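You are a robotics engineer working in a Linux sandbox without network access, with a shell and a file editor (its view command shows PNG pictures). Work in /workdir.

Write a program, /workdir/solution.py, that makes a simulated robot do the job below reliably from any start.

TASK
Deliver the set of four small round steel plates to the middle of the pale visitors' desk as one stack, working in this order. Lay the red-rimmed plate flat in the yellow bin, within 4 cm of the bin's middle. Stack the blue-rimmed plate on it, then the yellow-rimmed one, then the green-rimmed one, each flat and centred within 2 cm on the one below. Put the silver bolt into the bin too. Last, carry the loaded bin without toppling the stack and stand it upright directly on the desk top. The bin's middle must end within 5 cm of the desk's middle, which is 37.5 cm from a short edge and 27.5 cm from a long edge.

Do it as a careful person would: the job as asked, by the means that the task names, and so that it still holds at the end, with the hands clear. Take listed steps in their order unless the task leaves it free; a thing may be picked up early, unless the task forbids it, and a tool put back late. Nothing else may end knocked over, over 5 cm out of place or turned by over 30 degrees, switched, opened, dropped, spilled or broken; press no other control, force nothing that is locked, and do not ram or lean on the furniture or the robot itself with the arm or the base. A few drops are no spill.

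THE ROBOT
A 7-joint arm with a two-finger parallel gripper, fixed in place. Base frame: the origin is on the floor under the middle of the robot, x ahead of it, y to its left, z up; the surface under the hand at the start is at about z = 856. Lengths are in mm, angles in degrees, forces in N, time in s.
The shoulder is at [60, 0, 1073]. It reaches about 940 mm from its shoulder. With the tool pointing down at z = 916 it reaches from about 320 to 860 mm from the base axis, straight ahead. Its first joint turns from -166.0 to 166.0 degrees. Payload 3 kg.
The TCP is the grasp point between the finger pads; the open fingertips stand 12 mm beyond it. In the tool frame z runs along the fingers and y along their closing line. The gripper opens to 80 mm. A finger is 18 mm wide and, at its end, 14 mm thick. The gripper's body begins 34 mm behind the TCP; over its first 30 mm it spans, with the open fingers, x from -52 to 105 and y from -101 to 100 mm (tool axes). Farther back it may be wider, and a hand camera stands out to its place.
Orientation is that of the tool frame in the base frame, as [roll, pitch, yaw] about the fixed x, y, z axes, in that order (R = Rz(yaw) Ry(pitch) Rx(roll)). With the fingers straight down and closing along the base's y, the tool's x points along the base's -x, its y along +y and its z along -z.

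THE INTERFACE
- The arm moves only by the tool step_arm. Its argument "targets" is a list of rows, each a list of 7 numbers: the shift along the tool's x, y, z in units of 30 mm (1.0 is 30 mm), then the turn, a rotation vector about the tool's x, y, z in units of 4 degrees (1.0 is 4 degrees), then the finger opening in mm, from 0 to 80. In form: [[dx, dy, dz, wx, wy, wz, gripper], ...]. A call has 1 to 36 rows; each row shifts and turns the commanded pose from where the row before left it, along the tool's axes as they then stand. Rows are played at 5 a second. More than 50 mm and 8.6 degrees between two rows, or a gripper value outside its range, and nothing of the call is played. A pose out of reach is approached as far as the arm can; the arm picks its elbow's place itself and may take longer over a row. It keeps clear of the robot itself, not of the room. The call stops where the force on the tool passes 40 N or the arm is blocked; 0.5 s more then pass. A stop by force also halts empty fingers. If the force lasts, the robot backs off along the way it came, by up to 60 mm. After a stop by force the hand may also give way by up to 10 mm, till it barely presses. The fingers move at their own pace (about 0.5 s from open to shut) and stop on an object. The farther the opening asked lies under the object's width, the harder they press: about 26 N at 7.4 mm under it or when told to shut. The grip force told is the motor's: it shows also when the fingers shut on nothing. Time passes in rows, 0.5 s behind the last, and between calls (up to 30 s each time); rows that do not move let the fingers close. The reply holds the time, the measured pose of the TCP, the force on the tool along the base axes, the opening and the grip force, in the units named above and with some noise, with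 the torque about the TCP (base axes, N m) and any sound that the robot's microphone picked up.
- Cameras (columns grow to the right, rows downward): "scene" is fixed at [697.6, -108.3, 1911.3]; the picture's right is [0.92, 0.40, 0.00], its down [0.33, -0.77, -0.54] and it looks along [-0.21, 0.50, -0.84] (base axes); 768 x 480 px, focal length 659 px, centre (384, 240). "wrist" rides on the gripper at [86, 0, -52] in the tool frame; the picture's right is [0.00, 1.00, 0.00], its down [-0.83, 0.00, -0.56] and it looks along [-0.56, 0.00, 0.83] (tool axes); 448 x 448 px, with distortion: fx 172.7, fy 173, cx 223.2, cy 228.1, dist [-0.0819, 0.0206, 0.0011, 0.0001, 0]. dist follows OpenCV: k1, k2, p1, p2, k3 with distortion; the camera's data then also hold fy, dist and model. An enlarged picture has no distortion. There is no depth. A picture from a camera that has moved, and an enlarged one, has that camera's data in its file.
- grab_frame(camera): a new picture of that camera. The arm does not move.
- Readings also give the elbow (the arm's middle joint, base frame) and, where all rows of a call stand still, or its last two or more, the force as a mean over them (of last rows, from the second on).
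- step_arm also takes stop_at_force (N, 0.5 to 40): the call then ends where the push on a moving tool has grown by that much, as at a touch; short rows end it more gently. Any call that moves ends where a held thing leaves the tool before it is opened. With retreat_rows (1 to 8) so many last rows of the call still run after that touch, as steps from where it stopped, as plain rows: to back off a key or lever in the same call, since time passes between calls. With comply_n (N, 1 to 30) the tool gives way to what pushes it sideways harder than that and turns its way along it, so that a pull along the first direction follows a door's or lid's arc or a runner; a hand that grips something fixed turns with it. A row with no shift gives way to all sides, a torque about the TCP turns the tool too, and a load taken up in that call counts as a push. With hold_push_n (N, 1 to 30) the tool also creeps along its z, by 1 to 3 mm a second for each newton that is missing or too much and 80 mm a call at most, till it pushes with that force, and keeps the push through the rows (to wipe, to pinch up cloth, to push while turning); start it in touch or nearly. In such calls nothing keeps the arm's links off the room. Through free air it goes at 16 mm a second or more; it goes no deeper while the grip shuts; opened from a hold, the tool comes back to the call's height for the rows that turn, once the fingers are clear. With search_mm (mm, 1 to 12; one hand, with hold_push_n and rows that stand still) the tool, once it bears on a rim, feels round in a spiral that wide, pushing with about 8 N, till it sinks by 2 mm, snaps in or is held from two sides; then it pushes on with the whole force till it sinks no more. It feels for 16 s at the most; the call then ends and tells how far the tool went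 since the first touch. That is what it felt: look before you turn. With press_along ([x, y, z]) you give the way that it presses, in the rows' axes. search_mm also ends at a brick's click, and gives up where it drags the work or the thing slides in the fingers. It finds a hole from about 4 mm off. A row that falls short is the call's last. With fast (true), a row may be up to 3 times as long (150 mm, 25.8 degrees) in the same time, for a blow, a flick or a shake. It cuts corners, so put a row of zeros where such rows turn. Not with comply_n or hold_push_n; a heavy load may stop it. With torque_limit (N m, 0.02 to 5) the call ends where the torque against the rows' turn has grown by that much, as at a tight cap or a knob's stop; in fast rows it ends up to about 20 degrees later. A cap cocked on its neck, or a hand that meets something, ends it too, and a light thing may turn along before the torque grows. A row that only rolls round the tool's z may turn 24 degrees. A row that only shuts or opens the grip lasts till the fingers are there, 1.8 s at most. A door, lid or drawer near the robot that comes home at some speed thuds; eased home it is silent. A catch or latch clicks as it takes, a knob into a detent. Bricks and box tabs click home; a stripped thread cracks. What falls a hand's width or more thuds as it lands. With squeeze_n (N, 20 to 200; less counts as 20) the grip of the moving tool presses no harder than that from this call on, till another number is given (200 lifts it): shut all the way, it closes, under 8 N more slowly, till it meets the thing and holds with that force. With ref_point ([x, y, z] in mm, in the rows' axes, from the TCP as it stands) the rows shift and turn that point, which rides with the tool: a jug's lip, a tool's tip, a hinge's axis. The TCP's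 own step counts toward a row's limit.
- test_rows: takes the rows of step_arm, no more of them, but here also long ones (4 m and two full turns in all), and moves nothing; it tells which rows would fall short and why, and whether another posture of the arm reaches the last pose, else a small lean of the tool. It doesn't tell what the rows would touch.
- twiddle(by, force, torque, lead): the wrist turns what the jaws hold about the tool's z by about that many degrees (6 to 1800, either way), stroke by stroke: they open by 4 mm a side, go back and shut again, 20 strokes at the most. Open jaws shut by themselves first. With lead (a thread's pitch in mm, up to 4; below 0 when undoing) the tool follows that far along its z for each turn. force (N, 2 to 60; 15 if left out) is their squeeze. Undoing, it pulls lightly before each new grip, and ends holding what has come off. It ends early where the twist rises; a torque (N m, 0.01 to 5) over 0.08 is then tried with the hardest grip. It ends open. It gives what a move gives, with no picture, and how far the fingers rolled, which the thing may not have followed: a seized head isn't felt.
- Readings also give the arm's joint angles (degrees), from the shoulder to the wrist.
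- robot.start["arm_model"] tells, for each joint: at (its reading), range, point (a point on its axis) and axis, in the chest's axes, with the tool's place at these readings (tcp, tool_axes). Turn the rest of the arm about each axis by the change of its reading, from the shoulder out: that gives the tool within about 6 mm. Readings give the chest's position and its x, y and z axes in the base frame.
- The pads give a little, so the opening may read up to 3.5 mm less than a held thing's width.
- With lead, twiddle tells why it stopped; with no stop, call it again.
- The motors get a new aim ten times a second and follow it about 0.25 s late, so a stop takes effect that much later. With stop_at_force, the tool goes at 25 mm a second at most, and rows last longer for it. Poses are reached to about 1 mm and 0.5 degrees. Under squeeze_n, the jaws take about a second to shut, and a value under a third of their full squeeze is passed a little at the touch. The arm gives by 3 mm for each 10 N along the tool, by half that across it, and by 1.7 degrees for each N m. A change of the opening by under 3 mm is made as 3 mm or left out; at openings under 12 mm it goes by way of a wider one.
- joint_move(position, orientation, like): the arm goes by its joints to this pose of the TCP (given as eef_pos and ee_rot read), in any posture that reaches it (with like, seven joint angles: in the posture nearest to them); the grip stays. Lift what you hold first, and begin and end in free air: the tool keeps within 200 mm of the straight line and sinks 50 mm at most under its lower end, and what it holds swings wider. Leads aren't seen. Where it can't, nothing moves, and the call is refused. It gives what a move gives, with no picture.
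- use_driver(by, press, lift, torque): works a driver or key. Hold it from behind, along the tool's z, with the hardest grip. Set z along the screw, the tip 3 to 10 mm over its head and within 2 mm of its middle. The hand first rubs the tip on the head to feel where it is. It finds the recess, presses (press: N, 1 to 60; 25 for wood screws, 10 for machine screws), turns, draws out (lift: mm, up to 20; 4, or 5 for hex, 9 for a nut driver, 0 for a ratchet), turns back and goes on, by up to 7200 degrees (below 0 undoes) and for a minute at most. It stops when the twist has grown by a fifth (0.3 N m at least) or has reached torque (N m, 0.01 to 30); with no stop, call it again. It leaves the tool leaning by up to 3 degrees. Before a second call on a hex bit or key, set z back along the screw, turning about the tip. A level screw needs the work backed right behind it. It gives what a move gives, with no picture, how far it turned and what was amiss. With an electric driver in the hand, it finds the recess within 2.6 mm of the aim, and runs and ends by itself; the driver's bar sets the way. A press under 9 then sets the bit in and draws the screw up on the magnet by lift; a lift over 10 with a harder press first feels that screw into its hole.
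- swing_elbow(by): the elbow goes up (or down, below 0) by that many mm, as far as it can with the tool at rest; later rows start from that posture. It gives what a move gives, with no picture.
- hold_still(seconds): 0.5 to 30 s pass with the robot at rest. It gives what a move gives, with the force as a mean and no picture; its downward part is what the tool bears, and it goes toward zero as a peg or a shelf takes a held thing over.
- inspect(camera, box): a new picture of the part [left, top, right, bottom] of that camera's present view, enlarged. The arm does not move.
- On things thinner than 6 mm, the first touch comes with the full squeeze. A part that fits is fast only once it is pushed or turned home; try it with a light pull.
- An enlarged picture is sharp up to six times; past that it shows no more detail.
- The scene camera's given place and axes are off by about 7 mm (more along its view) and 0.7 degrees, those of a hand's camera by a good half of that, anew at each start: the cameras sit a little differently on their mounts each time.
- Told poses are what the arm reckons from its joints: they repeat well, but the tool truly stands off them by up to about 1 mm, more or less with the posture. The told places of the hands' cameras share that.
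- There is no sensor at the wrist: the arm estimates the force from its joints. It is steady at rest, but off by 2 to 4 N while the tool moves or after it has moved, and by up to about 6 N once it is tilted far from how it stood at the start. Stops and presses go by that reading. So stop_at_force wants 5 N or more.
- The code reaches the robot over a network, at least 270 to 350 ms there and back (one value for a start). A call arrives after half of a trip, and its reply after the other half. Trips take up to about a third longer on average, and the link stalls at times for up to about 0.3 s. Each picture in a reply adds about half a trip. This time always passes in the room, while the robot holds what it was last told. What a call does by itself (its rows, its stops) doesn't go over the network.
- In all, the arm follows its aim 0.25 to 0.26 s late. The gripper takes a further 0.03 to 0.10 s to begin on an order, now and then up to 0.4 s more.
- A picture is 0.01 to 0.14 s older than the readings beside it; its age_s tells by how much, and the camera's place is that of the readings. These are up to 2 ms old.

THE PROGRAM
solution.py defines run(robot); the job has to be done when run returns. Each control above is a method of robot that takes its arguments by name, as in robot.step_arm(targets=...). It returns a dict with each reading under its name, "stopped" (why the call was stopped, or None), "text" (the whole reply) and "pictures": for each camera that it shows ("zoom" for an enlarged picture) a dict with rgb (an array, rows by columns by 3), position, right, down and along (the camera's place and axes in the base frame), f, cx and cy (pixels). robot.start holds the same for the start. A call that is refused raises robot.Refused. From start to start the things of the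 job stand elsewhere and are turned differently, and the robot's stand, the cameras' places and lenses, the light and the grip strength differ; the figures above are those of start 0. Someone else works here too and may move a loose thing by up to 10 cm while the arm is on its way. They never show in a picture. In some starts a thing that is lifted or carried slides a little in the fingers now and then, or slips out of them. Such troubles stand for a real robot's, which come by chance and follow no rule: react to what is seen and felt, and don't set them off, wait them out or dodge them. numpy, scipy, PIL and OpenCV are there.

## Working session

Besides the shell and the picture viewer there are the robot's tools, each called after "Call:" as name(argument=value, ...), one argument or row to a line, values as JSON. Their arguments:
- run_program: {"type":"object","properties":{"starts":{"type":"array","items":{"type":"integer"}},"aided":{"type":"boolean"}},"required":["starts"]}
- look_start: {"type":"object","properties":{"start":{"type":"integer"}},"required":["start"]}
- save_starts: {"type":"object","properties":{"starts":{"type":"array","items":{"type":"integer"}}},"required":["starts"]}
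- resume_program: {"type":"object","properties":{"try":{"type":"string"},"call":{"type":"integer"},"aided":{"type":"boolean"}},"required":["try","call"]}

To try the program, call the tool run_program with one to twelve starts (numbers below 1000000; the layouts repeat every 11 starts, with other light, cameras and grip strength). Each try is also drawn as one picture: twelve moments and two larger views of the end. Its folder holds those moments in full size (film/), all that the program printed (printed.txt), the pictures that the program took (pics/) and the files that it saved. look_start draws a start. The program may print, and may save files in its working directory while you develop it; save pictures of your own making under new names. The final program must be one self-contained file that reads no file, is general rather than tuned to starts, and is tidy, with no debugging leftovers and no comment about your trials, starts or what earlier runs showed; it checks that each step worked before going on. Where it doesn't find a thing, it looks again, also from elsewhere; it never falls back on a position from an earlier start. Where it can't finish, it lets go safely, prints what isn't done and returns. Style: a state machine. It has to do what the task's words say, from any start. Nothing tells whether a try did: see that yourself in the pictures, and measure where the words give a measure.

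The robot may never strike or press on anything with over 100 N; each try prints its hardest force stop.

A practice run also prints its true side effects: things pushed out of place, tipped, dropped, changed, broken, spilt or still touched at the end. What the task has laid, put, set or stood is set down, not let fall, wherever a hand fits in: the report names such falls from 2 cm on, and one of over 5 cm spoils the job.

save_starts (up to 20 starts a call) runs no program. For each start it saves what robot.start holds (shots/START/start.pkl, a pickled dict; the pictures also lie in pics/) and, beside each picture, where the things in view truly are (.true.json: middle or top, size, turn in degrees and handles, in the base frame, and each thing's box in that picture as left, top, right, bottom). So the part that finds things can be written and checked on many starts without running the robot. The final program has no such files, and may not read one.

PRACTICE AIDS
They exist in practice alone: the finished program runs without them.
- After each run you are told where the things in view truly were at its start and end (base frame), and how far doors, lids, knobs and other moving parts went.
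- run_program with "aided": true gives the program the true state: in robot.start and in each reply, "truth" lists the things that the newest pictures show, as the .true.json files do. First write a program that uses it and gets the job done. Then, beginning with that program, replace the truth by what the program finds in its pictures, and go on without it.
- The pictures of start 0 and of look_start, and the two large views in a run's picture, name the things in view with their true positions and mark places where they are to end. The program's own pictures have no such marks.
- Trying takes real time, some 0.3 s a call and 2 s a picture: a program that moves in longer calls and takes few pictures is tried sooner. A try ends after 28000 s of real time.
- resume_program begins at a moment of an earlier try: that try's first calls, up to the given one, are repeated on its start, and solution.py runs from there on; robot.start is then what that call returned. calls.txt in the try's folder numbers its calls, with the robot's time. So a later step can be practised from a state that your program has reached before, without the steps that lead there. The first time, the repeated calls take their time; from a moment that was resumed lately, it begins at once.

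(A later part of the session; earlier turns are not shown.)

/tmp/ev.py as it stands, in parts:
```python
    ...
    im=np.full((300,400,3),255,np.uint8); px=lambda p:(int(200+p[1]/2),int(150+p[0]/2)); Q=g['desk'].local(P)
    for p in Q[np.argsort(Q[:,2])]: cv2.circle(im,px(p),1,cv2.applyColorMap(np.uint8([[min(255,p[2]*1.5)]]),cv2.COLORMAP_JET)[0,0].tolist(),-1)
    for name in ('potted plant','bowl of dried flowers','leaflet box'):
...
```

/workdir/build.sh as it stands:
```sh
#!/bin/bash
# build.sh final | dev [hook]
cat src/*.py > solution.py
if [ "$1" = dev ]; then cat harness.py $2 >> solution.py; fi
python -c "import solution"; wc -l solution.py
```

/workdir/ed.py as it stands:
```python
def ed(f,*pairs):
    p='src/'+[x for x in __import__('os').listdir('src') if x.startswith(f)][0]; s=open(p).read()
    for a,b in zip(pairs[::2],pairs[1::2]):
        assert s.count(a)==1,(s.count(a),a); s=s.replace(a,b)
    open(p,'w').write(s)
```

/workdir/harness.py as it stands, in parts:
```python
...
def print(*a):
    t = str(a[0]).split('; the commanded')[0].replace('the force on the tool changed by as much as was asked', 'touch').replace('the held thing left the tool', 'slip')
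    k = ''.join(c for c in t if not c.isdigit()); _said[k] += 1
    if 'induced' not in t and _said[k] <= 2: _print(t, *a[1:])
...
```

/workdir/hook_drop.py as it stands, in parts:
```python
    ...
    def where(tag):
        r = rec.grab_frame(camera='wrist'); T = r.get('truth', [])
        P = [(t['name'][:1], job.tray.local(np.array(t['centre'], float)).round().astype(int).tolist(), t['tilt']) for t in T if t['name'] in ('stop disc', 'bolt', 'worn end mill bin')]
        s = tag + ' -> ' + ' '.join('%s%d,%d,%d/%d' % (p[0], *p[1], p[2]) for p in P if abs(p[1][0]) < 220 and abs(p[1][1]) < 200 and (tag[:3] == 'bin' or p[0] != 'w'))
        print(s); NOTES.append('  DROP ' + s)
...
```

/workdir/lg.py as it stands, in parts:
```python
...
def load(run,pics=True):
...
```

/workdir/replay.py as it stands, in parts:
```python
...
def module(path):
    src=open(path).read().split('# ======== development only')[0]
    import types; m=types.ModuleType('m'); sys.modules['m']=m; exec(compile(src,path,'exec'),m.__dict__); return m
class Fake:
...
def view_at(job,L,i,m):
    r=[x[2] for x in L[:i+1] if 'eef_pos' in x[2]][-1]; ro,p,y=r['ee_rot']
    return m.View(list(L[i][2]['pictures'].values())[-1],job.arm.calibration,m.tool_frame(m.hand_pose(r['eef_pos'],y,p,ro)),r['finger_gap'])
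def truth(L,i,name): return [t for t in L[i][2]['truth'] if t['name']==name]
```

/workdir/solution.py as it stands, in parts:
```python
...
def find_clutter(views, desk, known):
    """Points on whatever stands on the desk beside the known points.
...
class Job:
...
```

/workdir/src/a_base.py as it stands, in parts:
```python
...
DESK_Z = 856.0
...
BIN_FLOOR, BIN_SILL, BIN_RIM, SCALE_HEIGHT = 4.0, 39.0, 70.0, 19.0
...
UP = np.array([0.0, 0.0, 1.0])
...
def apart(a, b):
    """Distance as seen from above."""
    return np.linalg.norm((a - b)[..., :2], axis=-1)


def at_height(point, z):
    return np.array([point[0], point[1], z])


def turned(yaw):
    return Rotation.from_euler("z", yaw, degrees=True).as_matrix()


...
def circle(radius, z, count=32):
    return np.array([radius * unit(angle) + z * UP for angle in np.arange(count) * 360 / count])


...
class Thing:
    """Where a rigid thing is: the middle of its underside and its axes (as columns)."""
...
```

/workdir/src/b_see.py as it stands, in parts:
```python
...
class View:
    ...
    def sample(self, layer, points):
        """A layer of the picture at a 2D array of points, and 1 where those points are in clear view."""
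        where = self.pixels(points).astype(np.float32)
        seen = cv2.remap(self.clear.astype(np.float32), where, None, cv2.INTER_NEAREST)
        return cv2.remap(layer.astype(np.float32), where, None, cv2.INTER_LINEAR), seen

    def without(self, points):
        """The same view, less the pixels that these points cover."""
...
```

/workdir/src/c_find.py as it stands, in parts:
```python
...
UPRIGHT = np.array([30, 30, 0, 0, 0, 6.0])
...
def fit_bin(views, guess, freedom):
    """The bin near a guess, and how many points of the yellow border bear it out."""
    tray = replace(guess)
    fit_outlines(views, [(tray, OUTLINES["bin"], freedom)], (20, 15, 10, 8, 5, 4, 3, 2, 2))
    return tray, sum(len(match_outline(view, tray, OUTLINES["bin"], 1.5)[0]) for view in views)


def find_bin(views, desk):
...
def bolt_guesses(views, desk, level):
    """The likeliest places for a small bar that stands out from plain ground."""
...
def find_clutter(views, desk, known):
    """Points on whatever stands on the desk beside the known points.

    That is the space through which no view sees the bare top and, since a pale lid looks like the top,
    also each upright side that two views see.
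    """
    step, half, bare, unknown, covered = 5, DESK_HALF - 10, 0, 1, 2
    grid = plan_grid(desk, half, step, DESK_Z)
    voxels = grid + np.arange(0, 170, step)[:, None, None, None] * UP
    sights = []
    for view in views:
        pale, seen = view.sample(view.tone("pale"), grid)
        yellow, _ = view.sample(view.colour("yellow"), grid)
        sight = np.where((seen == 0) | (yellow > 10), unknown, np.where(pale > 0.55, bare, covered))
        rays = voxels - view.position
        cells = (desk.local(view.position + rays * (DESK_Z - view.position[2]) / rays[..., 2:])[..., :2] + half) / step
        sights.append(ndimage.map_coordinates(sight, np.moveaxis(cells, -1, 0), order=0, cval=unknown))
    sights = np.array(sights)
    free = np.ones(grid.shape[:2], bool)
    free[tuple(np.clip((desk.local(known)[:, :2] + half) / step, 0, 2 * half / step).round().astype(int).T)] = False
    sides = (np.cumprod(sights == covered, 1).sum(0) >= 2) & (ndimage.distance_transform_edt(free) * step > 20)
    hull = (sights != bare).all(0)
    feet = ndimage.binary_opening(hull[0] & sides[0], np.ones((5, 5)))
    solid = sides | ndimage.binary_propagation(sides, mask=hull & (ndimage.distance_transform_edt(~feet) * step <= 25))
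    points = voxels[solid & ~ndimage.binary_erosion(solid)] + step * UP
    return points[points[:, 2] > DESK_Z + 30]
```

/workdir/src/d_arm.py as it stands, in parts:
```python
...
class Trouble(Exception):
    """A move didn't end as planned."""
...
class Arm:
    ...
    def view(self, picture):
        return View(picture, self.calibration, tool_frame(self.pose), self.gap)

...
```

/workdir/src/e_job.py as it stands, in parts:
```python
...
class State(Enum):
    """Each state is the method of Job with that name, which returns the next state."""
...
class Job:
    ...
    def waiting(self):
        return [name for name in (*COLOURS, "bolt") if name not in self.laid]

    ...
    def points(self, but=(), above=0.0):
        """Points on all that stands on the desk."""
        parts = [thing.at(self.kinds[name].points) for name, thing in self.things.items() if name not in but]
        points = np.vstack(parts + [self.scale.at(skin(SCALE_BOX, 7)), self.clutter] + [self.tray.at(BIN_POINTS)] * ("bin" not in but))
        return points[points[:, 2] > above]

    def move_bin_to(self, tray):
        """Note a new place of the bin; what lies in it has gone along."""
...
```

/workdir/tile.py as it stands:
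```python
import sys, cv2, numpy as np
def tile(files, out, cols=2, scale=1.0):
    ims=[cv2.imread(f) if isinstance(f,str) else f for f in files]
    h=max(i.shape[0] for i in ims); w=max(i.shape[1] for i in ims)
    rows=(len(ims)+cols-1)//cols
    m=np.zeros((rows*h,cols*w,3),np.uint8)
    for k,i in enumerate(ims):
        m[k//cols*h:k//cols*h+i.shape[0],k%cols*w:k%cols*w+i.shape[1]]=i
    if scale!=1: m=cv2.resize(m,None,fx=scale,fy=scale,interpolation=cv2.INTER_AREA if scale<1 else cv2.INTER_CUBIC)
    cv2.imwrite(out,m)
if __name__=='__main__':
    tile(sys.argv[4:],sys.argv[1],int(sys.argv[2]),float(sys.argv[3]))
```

View /tmp/t.png

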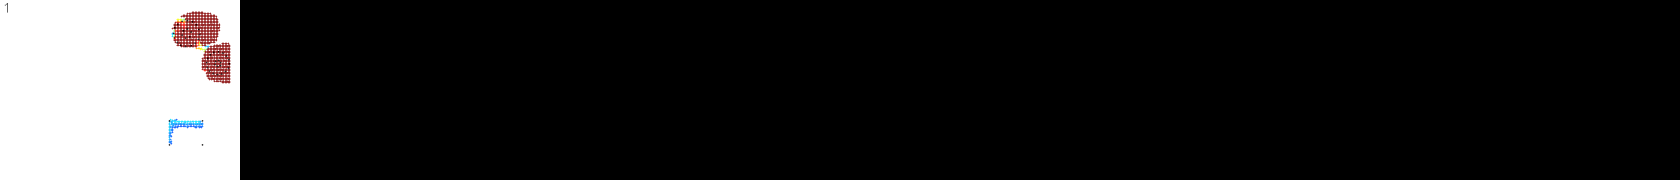

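```bash
cd /workdir && ls -la /tmp/sv2 | head -40; cat /tmp/bash_jobs.1000/8a9807bee02a/std*; ps aux --sort=-%cpu | head -4 | cut -c1-150
```

```text
total 406920
drwxr-xr-x 2 agent agent     4096 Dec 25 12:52 .
drwxrwxrwt 6 root  root      4096 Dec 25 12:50 ..
-rw-r--r-- 1 agent agent 13020962 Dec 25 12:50 1.pkl
-rw-r--r-- 1 agent agent 13020962 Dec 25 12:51 10.pkl
-rw-r--r-- 1 agent agent 13020962 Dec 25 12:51 15.pkl
-rw-r--r-- 1 agent agent 13020949 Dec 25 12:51 16.pkl
-rw-r--r-- 1 agent agent 13020962 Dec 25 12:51 17.pkl
-rw-r--r-- 1 agent agent 13020968 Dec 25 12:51 18.pkl
-rw-r--r-- 1 agent agent 13020968 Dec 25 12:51 19.pkl
-rw-r--r-- 1 agent agent 13020968 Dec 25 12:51 20.pkl
-rw-r--r-- 1 agent agent 13020962 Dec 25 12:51 21.pkl
-rw-r--r-- 1 agent agent 13020962 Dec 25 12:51 22.pkl
-rw-r--r-- 1 agent agent 13020974 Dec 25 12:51 23.pkl
-rw-r--r-- 1 agent agent 13020968 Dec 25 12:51 24.pkl
-rw-r--r-- 1 agent agent 13020962 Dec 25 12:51 25.pkl
-rw-r--r-- 1 agent agent 13020962 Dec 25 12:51 26.pkl
-rw-r--r-- 1 agent agent 13020968 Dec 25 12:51 27.pkl
-rw-r--r-- 1 agent agent 13020968 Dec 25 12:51 28.pkl
-rw-r--r-- 1 agent agent 13020962 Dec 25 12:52 29.pkl
-rw-r--r-- 1 agent agent 13020968 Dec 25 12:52 30.pkl
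-rw-r--r-- 1 agent agent 13020974 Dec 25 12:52 31.pkl
-rw-r--r-- 1 agent agent 13020968 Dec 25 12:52 32.pkl
-rw-r--r-- 1 agent agent 13020968 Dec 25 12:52 33.pkl
-rw-r--r-- 1 agent agent 13020968 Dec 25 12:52 34.pkl
-rw-r--r-- 1 agent agent 13020974 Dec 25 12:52 35.pkl
-rw-r--r-- 1 agent agent 13020968 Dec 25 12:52 36.pkl
-rw-r--r-- 1 agent agent 13020968 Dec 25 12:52 37.pkl
-rw-r--r-- 1 agent agent 13020968 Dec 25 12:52 38.pkl
-rw-r--r-- 1 agent agent 13020968 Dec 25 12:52 39.pkl
-rw-r--r-- 1 agent agent 13020962 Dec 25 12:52 40.pkl
-rw-r--r-- 1 agent agent 13020962 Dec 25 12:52 41.pkl
-rw-r--r-- 1 agent agent 13020968 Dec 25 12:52 42.pkl
-rw-r--r-- 1 agent agent 13020968 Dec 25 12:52 43.pkl
-rw-r--r-- 1 agent agent 13020962 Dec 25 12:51 8.pkl
USER       PID %CPU %MEM    VSZ   RSS TTY      STAT START   TIME COMMAND
root         1  0.5  0.3  66072 13996 ?        S<Ll 04:34   2:52 /process_api --firecracker-init --addr 0.0.0.0:2024 --max-ws-buffer-size 32768 --bloc
root      1773  0.4  0.0      0     0 ?        I    05:33   2:05 [kdamond.0]
```

```bash
cat /tmp/bash_jobs.1000/8a9807bee02a/std*; cd /workdir; cat > /tmp/pf.py <<'E'
import sys,pickle,time; sys.path.insert(0,'/workdir')
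import solution as m
g=pickle.load(open('/tmp/sv2/34.pkl','rb')); t=time.time(); m.find_clutter(g['views'],g['desk'],g['known']); print(time.time()-t)
E
python -m cProfile -s tottime /tmp/pf.py | head -14 | cut -c1-140
```

```text
1:0.00 5/3/18 far 68 n634 | 8:0.00 7/9/12 far 95 n192 | 10:0.00 3/3/16 far 56 n308 | 15:0.00 3/3/9 far 81 n879 | 16:0.00 3/2/12 far 78 n632 | 17:0.00 4/3/11 far 78 n897 | 18:0.00 3/3/12 far 79 n781 | 19:0.00 6/9/16 far 82 n58 | 20:0.00 6/9/12 far 85 n116 | 21:0.00 6/3/12 far 60 n869 | 22:0.00 4/3/15 far 61 n579 | 23:0.00 3/2/11 far 68 n683 | 24:0.00 6/9/9 far 96 n251 | 25:0.00 7/6/9 far 89 n192 | 26:0.00 3/3/22 far 84 n794 | 27:0.00 3/2/11 far 72 n695 | 28:0.00 3/3/12 far 62 n732 | 29:0.00 3/3/9 far 82 n869 | 30:0.00 7/9/17 far 85 n26 | 31:0.00 6/9/20 far 76 n8 | 32:0.00 5/3/14 far 55 n6 | 33:0.00 3/3/13 far 68 n1084 | 34:0.53 20/8/275 far 44 n0 | 35:0.00 7/7/20 far 81 n57 | 36:0.00 6/7/9 far 81 n151 | 37:0.00 3/2/12 far 73 n815 | 38:0.00 4/3/16 far 67 n685 | 39:0.11 3/4/47 far 84 n739 | 40:0.00 2/3/14 far 70 n846 | 41:0.00 8/9/13 far 88 n40 | 42:0.00 7/9/13 far 158 n219 | 43:0.00 3/3/5 far 72 n799 | [ 5.5  5.3 22.9]
0.36176609992980957
         527175 function calls (511036 primitive calls) in 1.043 seconds

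   Ordered by: internal time

   ncalls  tottime  percall  cumtime  percall filename:lineno(function)
        1    0.105    0.105    0.360    0.360 solution.py:552(find_clutter)
    67/64    0.089    0.001    0.095    0.001 {built-in method _imp.create_dynamic}
       46    0.078    0.002    0.078    0.002 {method 'reduce' of 'numpy.ufunc' objects}
      751    0.071    0.000    0.071    0.000 {method 'read' of '_io.BufferedReader' objects}
      380    0.049    0.000    0.049    0.000 {built-in method marshal.loads}
        1    0.043    0.043    0.043    0.043 {method 'cumprod' of 'numpy.ndarray' objects}
        5    0.042    0.008    0.042    0.008 solution.py:93(local)
        4    0.034    0.008    0.034    0.008 {built-in method scipy.ndimage._nd_image.geometric_transform}
```

View /tmp/t.png

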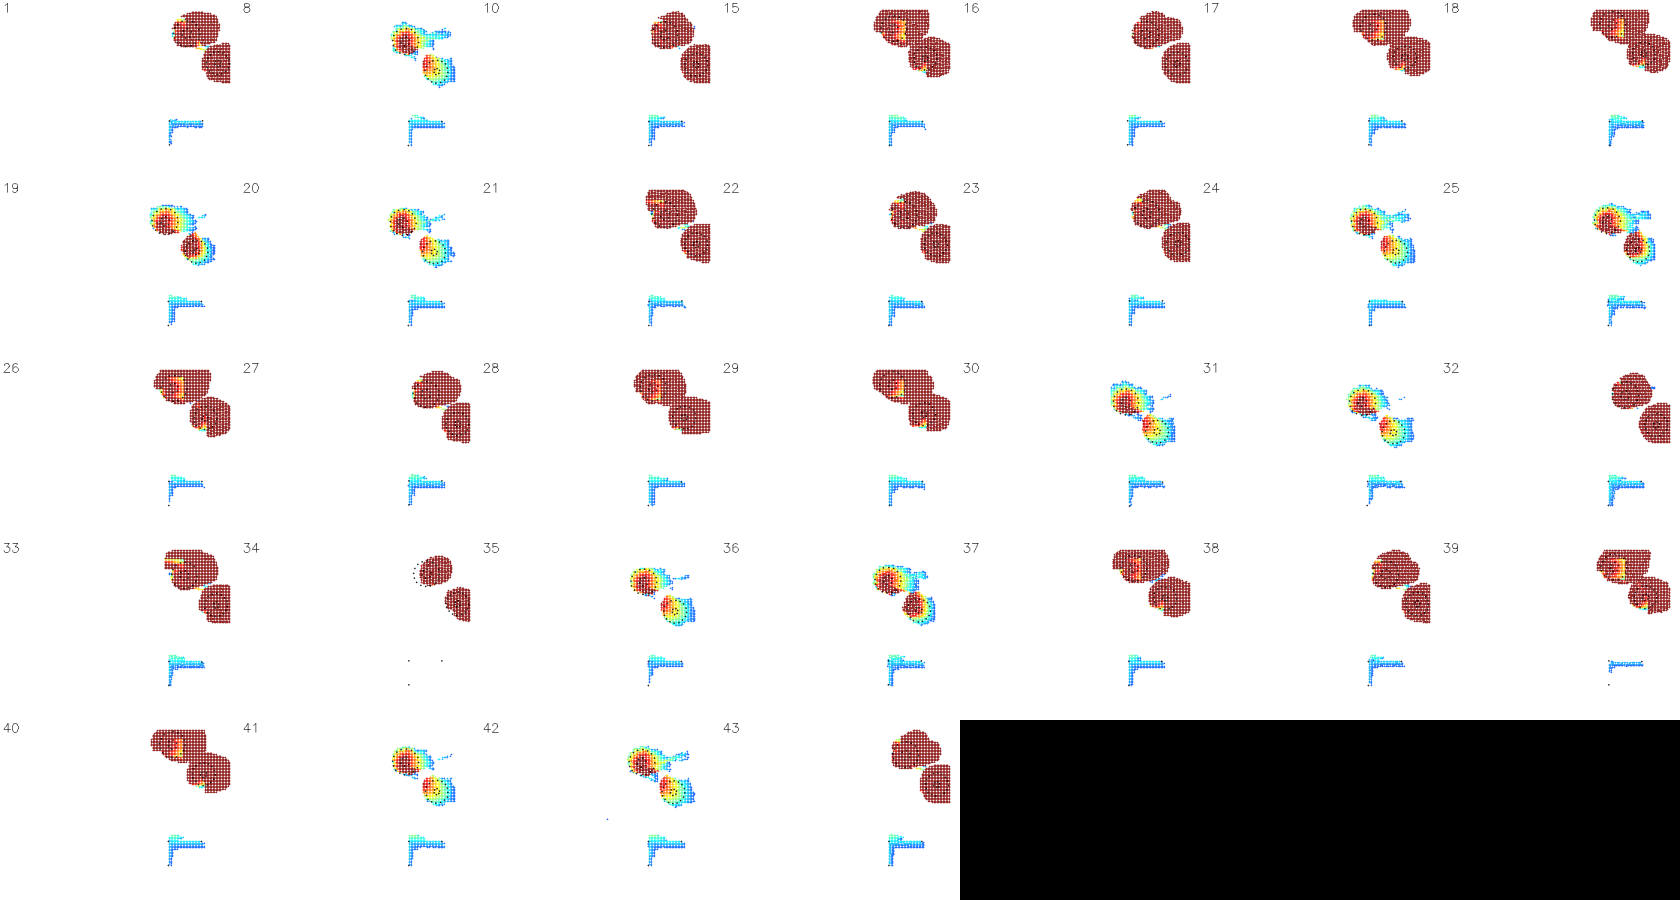

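```bash
cd /workdir && python - <<'E'
from ed import ed
ed('c','''        sight = np.where((seen == 0) | (yellow > 10), unknown, np.where(pale > 0.55, bare, covered))
''','''        glare = view.sample(view.rgb.min(2) > 240, grid)[0][seen > 0].mean()
        sight = np.where((seen == 0) | (yellow > 10), unknown, np.where(pale > 0.55 + 0.28 * glare ** 0.5, bare, covered))
''','''    points = voxels[solid & ~ndimage.binary_erosion(solid)] + step * UP
    return points[points[:, 2] > DESK_Z + 30]
''','''    solid &= voxels[..., 2] > DESK_Z + 25
    lumps, _ = ndimage.label(solid)
    solid &= np.bincount(lumps.ravel())[lumps] > 25
    return voxels[solid & ~ndimage.binary_erosion(solid)] + step * UP
''')
s=open('/tmp/ev.py').read()
s=s.replace("    for p in Q[np.argsort(Q[:,2])]: cv2.circle(im,px(p),1,cv2.applyColorMap(np.uint8([[min(255,p[2]*1.5)]]),cv2.COLORMAP_JET)[0,0].tolist(),-1)","    for p in Q[np.argsort(Q[:,2])]: cv2.circle(im,px(p),1,LUT[int(min(255,p[2]*1.5))],-1)")
s=s.replace("ims=[];","LUT=cv2.applyColorMap(np.arange(256,dtype=np.uint8)[None],cv2.COLORMAP_JET)[0].tolist(); ims=[];")
open('/tmp/ev.py','w').write(s)
E
./build.sh final; python /tmp/ev.py; cat > /tmp/eb.py <<'E'
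import sys,glob,pickle,os; sys.path.insert(0,'/workdir')
import numpy as np, cv2, solution as m
for f in sorted(glob.glob('/tmp/sv2/*.pkl'),key=lambda f:int(f[9:-4])):
    g=pickle.load(open(f,'rb')); V=g['views']; t=g['truth']['worn end mill bin']; c=np.array(t['centre'],float)-35*m.UP
    free=m.find_bin(V,g['desk']); out=[m.fit_bin(V,m.Thing(m.at_height(free.origin,z),m.turned(free.yaw)),m.UPRIGHT) for z in (856,875)]
    print('%s: %s t%.1f s%d  up %d %d %s'%(f[9:-4],(free.origin-c).round().astype(int),free.tilt,m.fit_bin(V,free,np.ones(6)*.1)[1],out[0][1],out[1][1],(out[1][0].origin-c).round().astype(int)[:2]),end=' | ')
E
python /tmp/eb.py
```

```text
1390 solution.py
1:0.00 5/3/18 far 68 n639 | 8:0.00 7/9/12 far 93 n220 | 10:0.00 3/3/16 far 56 n309 | 15:0.00 3/3/9 far 81 n892 | 16:0.00 3/2/12 far 78 n657 | 17:0.00 4/3/11 far 78 n916 | 18:0.00 3/3/12 far 79 n796 | 19:0.00 6/9/16 far 82 n63 | 20:0.00 6/9/12 far 79 n122 | 21:0.00 6/3/12 far 60 n881 | 22:0.00 4/3/15 far 61 n611 | 23:0.00 3/2/11 far 68 n699 | 24:0.00 6/9/9 far 86 n265 | 25:0.00 7/6/9 far 89 n221 | 26:0.00 3/3/22 far 84 n804 | 27:0.00 3/2/11 far 72 n710 | 28:0.00 3/3/12 far 62 n749 | 29:0.00 3/3/9 far 82 n888 | 30:0.00 7/9/17 far 47 n3 | 31:0.00 6/9/20 far 44 n0 | 32:0.00 5/3/14 far 55 n212 | 33:0.00 3/3/13 far 68 n1096 | 34:0.53 5/3/21 far 48 n291 | 35:0.00 7/7/20 far 81 n58 | 36:0.00 6/7/9 far 81 n181 | 37:0.00 3/2/12 far 73 n828 | 38:0.00 4/3/16 far 67 n698 | 39:0.11 3/3/11 far 93 n982 | 40:0.00 2/3/14 far 70 n868 | 41:0.00 8/9/13 far 48 n2 | 42:0.00 7/9/13 far 97 n210 | 43:0.00 3/3/5 far 72 n818 | [ 5.   5.1 13.9]
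1: [ 1 -5 -3] t0.9 s1405  up 545 1333 [-1 -3] | 8: [ 1 -1 -1] t0.5 s1301  up 543 1297 [0 0] | 10: [-1 -1 -2] t0.8 s1415  up 581 1410 [-1  0] | 15: [-1 -4 -2] t0.5 s1431  up 472 1419 [-2 -3] | 16: [ 2  2 -2] t0.8 s1390  up 567 1383 [1 3] | 17: [ 1 -2 -1] t0.6 s1490  up 521 1481 [ 0 -1] | 18: [ 0 -4 -2] t0.7 s1399  up 467 1409 [-1 -3] | 19: [ 1  0 -3] t0.6 s1499  up 596 1465 [-1  1] | 20: [ 2  0 -1] t0.4 s1316  up 566 1322 [2 1] | 21: [ 0 -2 -2] t0.9 s1486  up 598 1475 [-1 -1] | 22: [ 0 -2 -2] t0.9 s1463  up 586 1462 [-1 -1] | 23: [ 1 -2 -1] t0.8 s1456  up 590 1454 [ 1 -1] | 24: [-3 -5 -1] t0.5 s1343  up 566 1340 [-3 -5] | 25: [-2  0 -1] t0.4 s1352  up 576 1350 [-3  0] | 26: [ 2 -2 -3] t1.0 s1358  up 497 1308 [ 0 -1] | 27: [ 2 -1 -1] t0.8 s1439  up 581 1438 [2 0] | 28: [ 0  0 -2] t1.0 s1375  up 477 1376 [0 1] | 29: [ 0 -3 -2] t0.7 s1400  up 471 1394 [-1 -3] | 30: [-1 -3 -2] t0.6 s1380  up 583 1382 [-2 -2] | 31: [ 4  2 -2] t0.4 s1277  up 508 1277 [2 4] | 32: [ 1  0 -1] t0.7 s1448  up 583 1447 [1 1] | 33: [ 0 -1 -2] t1.0 s1465  up 577 1465 [-1  0] | 34: [ 3 -4 -8] t5.2 s1348  up 669 1061 [-3  1] | 35: [-1 -1 -2] t0.3 s1328  up 532 1307 [-2  0] | 36: [1 1 0] t0.5 s1395  up 597 1398 [1 1] | 37: [ 2 -2 -2] t0.7 s1451  up 507 1445 [1 0] | 38: [ 0  0 -3] t0.8 s1429  up 571 1362 [-1  1] | 39: [ 4 -3 -3] t1.5 s1384  up 497 1249 [ 1 -1] | 40: [ 2 -1 -3] t1.2 s1412  up 493 1386 [0 0] | 41: [-1 -3 -2] t0.5 s1370  up 595 1360 [-2 -2] | 42: [-1 -1 -1] t0.3 s1342  up 582 1339 [-2  0] | 43: [ 1 -2 -2] t0.8 s1420  up 566 1415 [ 1 -1] | 
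```

```bash
cd /workdir && cat > /tmp/eb2.py <<'E'
import sys,glob,pickle,os; sys.path.insert(0,'/workdir')
from replay import *
for run in sys.argv[1:]:
    m=module(f'runs/{run}/solution.py'); L=load(run); fake=Fake(L,min(len(L),175)); job=m.Job(fake); m.print=lambda *a:0; out=[]; fb=m.fit_bin; seen=set()
    def spy(views,guess,freedom):
        free,s=fb(views,guess,freedom); T=[t for _,_,r in L[:fake.i+1] for t in r.get('truth',[]) if t['name']=='worn end mill bin'][-1]
        key=(len(views),round(T['centre'][0]/20),T['tilt']>3)
        if len(views)>1 and s>900 or len(views)==2:
          if key not in seen and (len(views)==2 or T['tilt']>3) and abs(free.yaw-45)<30:
            seen.add(key); c=np.array(T['centre'],float)-35*m.UP
            ups=[fb(views,m.Thing(m.at_height(free.origin,z),m.turned(free.yaw)),m.UPRIGHT) for z in (856,875)]; u=max(ups,key=lambda f:f[1])
            e=lambda t:'%d,%d'%tuple(((t.origin-c)@free.axes)[:2].round())
            out.append('v%d T%d t%.1f %s s%d up %d/%d %s'%(len(views),T['tilt'],free.tilt,e(free),s,ups[0][1],ups[1][1],e(u[0])))
        return free,s
    m.fit_bin=spy
    try: job.run()
    except Stop: pass
    print(run[9:],' | '.join(out),flush=True)
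E
(python /tmp/eb2.py 031_start34 031_start39 031_start32 031_start35 031_start36 030_start26 030_start31 > /tmp/o1 2>&1 &) ; python /tmp/eb2.py 030_start29 030_start27 030_start30 030_start23 031_start38 031_start40; sleep 20; cat /tmp/o1
```

```text
34 v2 T1 t1.5 2,0 s991 up 498/832 3,2Traceback (most recent call last):
  File "/tmp/eb2.py", line 16, in <module>
    try: job.run()
         ~~~~~~~^^
  File "runs/030_start29/solution.py", line 865, in run
    state = getattr(self, state.value)()
  File "runs/030_start29/solution.py", line 1352, in recover
    self.let_go()
    ~~~~~~~~~~~^^
  File "runs/030_start29/solution.py", line 1363, in let_go
    self.arm.feel_to(np.r_[at_height(self.arm.pose, DESK_Z + height), self.arm.pose[3:]], slack=np.inf)
    ~~~~~~~~~~~~~~~~^^^^^^^^^^^^^^^^^^^^^^^^^^^^^^^^^^^^^^^^^^^^^^^^^^^^^^^^^^^^^^^^^^^^^^^^^^^^^^^^^^^
  File "runs/030_start29/solution.py", line 699, in feel_to
    self.move(pose, step=4, stop_at_force=8)
    ~~~~~~~~~^^^^^^^^^^^^^^^^^^^^^^^^^^^^^^^
  File "runs/030_start29/solution.py", line 691, in move
    self.play([[*a.local(b.origin) / 30, *Rotation.from_matrix(a.axes.T @ b.axes).as_rotvec(degrees=True) / 4,
    ~~~~~~~~~^^^^^^^^^^^^^^^^^^^^^^^^^^^^^^^^^^^^^^^^^^^^^^^^^^^^^^^^^^^^^^^^^^^^^^^^^^^^^^^^^^^^^^^^^^^^^^^^^
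                self.opening] for a, b in zip(frames, frames[1:])], **options)
                ^^^^^^^^^^^^^^^^^^^^^^^^^^^^^^^^^^^^^^^^^^^^^^^^^^^^^^^^^^^^^^
  File "runs/030_start29/solution.py", line 679, in play
    self.reading = self.robot.step_arm(targets=np.array(rows[first:first + 36], float).tolist(), **options)
                   ~~~~~~~~~~~~~~~~~~~^^^^^^^^^^^^^^^^^^^^^^^^^^^^^^^^^^^^^^^^^^^^^^^^^^^^^^^^^^^^^^^^^^^^^
  File "/workdir/replay.py", line 15, in call
    s.i+=1; assert s.L[s.i][0].startswith(name+':'),(s.i,name,s.L[s.i][0]); return s.L[s.i][2]
                   ~~~~~~~~~~~~~~~~~~~~~~^^^^^^^^^^
AssertionError: (99, 'step_arm', 'grab_frame:carry_bolt')
```

```bash
cd /workdir && pkill -f eb2.py; cat > /tmp/eb2.py <<'E'
import sys,glob,pickle,os; sys.path.insert(0,'/workdir')
from replay import *
import solution as m
for run in sys.argv[1:]:
    L=load(run); g=pickle.load(open('/tmp/sv2/%s.pkl'%run[9:],'rb'))
    class job:
        class arm: calibration=g['views'][0].calibration
    I=[i for i,x in enumerate(L) if x[0].startswith('grab_frame:inspect')]; out=[]; seen=set()
    for a,b in zip(I,I[1:]):
        if b-a>4 or L[b-1][0].startswith('inspect:'): continue
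        T=truth(L,a,'worn end mill bin')[0]; key=(round(T['centre'][0]/20),T['tilt']>3,a>50)
        if key in seen: continue
        seen.add(key); V=[view_at(job,L,i,m) for i in (a,b)]; c=np.array(T['centre'],float)-35*m.UP
        guess=m.Thing(c,m.turned(T['yaw']+90)@m.Rotation.from_euler('x',-T['tilt']*(T['tilt']>3),degrees=True).as_matrix())
        free,s=m.fit_bin(V,guess,np.array([20,20,6,3,3,6]))
        ups=[m.fit_bin(V,m.Thing(m.at_height(free.origin,z),m.turned(free.yaw)),m.UPRIGHT) for z in (856,875)]; u=max(ups,key=lambda f:f[1])
        e=lambda t:'%d,%d'%tuple(((t.origin-c)@free.axes)[:2].round())
        out.append('T%d t%.1f %s s%d up %d/%d %s'%(T['tilt'],free.tilt,e(free),s,ups[0][1],ups[1][1],e(u[0])))
    print(run[9:],' | '.join(out[:5]),flush=True)
E
python /tmp/eb2.py 031_start34 031_start39 031_start32 031_start35 031_start36 031_start38 030_start26 030_start31 030_start29 030_start30
```

```text
34 T1 t1.5 2,0 s991 up 498/832 3,2 | T1 t1.6 2,-1 s890 up 315/768 3,0 | T0 t3.6 2,-2 s861 up 634/219 0,1
39 T1 t0.9 0,-4 s856 up 185/814 -1,-2 | T0 t1.4 1,-3 s867 up 206/739 0,-1 | T0 t0.6 1,-2 s826 up 789/199 0,-1
32 T1 t0.5 1,0 s899 up 200/905 1,0 | T0 t1.0 1,0 s942 up 138/920 1,1 | T0 t0.4 2,0 s907 up 897/218 1,0
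35 T1 t0.6 1,1 s925 up 174/906 0,1 | T0 t0.8 1,0 s928 up 180/815 0,1 | T0 t0.2 1,1 s876 up 856/191 0,1
36 T1 t0.6 1,0 s885 up 205/883 1,0 | T0 t1.0 2,-1 s890 up 208/880 2,-1 | T0 t0.7 2,0 s865 up 854/220 2,0
38 T1 t0.7 1,0 s849 up 177/808 1,1 | T0 t1.1 2,0 s861 up 175/702 1,2 | T0 t0.9 1,-1 s852 up 766/174 0,0
26 T1 t1.0 1,-3 s810 up 163/779 0,-2 | T0 t1.2 1,-2 s835 up 200/668 -1,-1 | T9 t9.6 1,-7 s850 up 391/424 1,2 | T0 t0.5 2,-1 s798 up 736/175 1,-1
31 T1 t0.7 1,-1 s877 up 183/871 0,-1 | T0 t0.8 1,-1 s897 up 183/871 0,0 | T10 t10.1 2,-7 s921 up 333/339 1,-1 | T0 t0.3 2,0 s890 up 868/175 1,1
29 T1 t1.0 0,-2 s929 up 174/926 -1,-1 | T0 t1.0 0,-1 s915 up 163/875 -1,0 | T9 t9.8 0,-6 s916 up 401/460 2,2 | T0 t0.5 0,-1 s876 up 881/213 -1,0
30 T1 t0.8 -1,-1 s887 up 189/885 -1,0 | T0 t1.0 -1,-1 s915 up 246/867 -2,0 | T9 t9.8 -1,-7 s896 up 361/492 -1,2 | T0 t0.3 -1,-1 s904 up 892/220 -2,0
```

```bash
cd /workdir && python - <<'E'
from ed import ed
ed('c','''def find_bin(views, desk):''','''def stand_bin(views, guess, may_lean):
    """The same for a bin that stands on the desk or on the scale or, where that fits much better, leans between them."""
    tray, support = fit_bin(views, guess, np.array([20, 20, 6, 3, 3, 6]))
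    fits = [fit_bin(views, Thing(at_height(tray.origin, DESK_Z + height), turned(tray.yaw)), UPRIGHT)
            for height in (0, SCALE_HEIGHT)]
    tray, support = max(fits + [(tray, 0.65 * support)] * may_lean, key=lambda fit: fit[1])
    return tray if support > 400 else None


def guess_bin(views, desk):''','''    tray, support = max(fits, key=lambda fit: fit[1])
    return tray if support > 400 else None


def ring''','''    return max(fits, key=lambda fit: fit[1])[0]


def ring''')
ed('e','''        if tray.tilt < 4 or self.waiting():
            level = min(DESK_Z, DESK_Z + SCALE_HEIGHT, key=lambda z: abs(z - tray.origin[2]))
            tray = Thing(at_height(tray.origin, level), turned(tray.yaw))
''','','''        tray = find_bin(views, desk)
''','''        tray = stand_bin(views, guess_bin(views, desk), may_lean="bin" in self.fallen)
''','''        tray, support = fit_bin(views, self.tray, np.array([20, 20, 6, 3, 3, 6]))
        if support < 400:
''','''        tray = stand_bin(views, self.tray, may_lean="bin" in self.fallen)
        if tray is None:
''','''        self.fallen.discard("bin")
        self.handle =''','''        self.handle =''','''        self.holding = False
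        self.move_bin_to(place)
''','''        self.holding = False
        self.fallen.discard("bin")
        self.move_bin_to(place)
''')
E
./build.sh final; cat > /tmp/eg.py <<'E'
import sys,glob,pickle,os; sys.path.insert(0,'/workdir')
import numpy as np, cv2, solution as m
class R: start={}
for f in sorted(glob.glob('/tmp/sv2/*.pkl'),key=lambda f:int(f[9:-4])):
    g=pickle.load(open(f,'rb')); V=g['views']; c=np.array(g['truth']['bolt']['centre'],float)
    j=m.Job(R()); j.desk=g['desk']; j.tray=j.scale=g['tray']; j.things=g['things']; j.clutter=m.find_clutter(V,g['desk'],g['known'])
    o=j.points(['bolt'],859); G=m.bolt_guesses([v.without(o) for v in V],j.desk,856)
    print(f[9:-4],[int(m.apart(x,c)) for x in G],end=' | ')
E
python /tmp/eg.py
```

```text
1395 solution.py
1 [3, 187, 255, 250] | 8 [2, 181, 29, 239] | 10 [0, 212, 29, 247] | 15 [2, 245, 31, 333] | 16 [2, 80, 28, 165] | 17 [3, 217, 30, 247] | 18 [1, 293, 355, 30] | 19 [2, 162, 31, 247] | 20 [0, 151, 155, 31] | 21 [1, 203, 213, 30] | 22 [3, 327, 325, 366] | 23 [1, 253, 165, 31] | 24 [6, 217, 192, 25] | 25 [2, 309, 386, 29] | 26 [0, 258, 29, 30] | 27 [5, 24, 87, 152] | 28 [2, 29, 220, 30] | 29 [0, 291, 363, 298] | 30 [4, 153, 29, 32] | 31 [1, 276, 152, 29] | 32 [1, 211, 29, 201] | 33 [1, 326, 32, 371] | 34 [163, 2, 245, 146] | 35 [3, 199, 30, 216] | 36 [2, 308, 379, 27] | 37 [2, 261, 327, 29] | 38 [1, 84, 28, 31] | 39 [2, 219, 30, 308] | 40 [4, 287, 34, 27] | 41 [154, 4, 28, 141] | 42 [0, 147, 31, 30] | 43 [2, 210, 246, 31] | 
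```

```bash
cd /workdir && python - <<'E'
from ed import ed
ed('e','''        if option is None:
            return State.GIVE_UP
        _, goal, place = option
''','''        if option is None:
            raise Trouble("there seems to be no room at the desk's middle")
        _, goal, place = option
''')
E
./build.sh dev
```

```text
1443 solution.py
```

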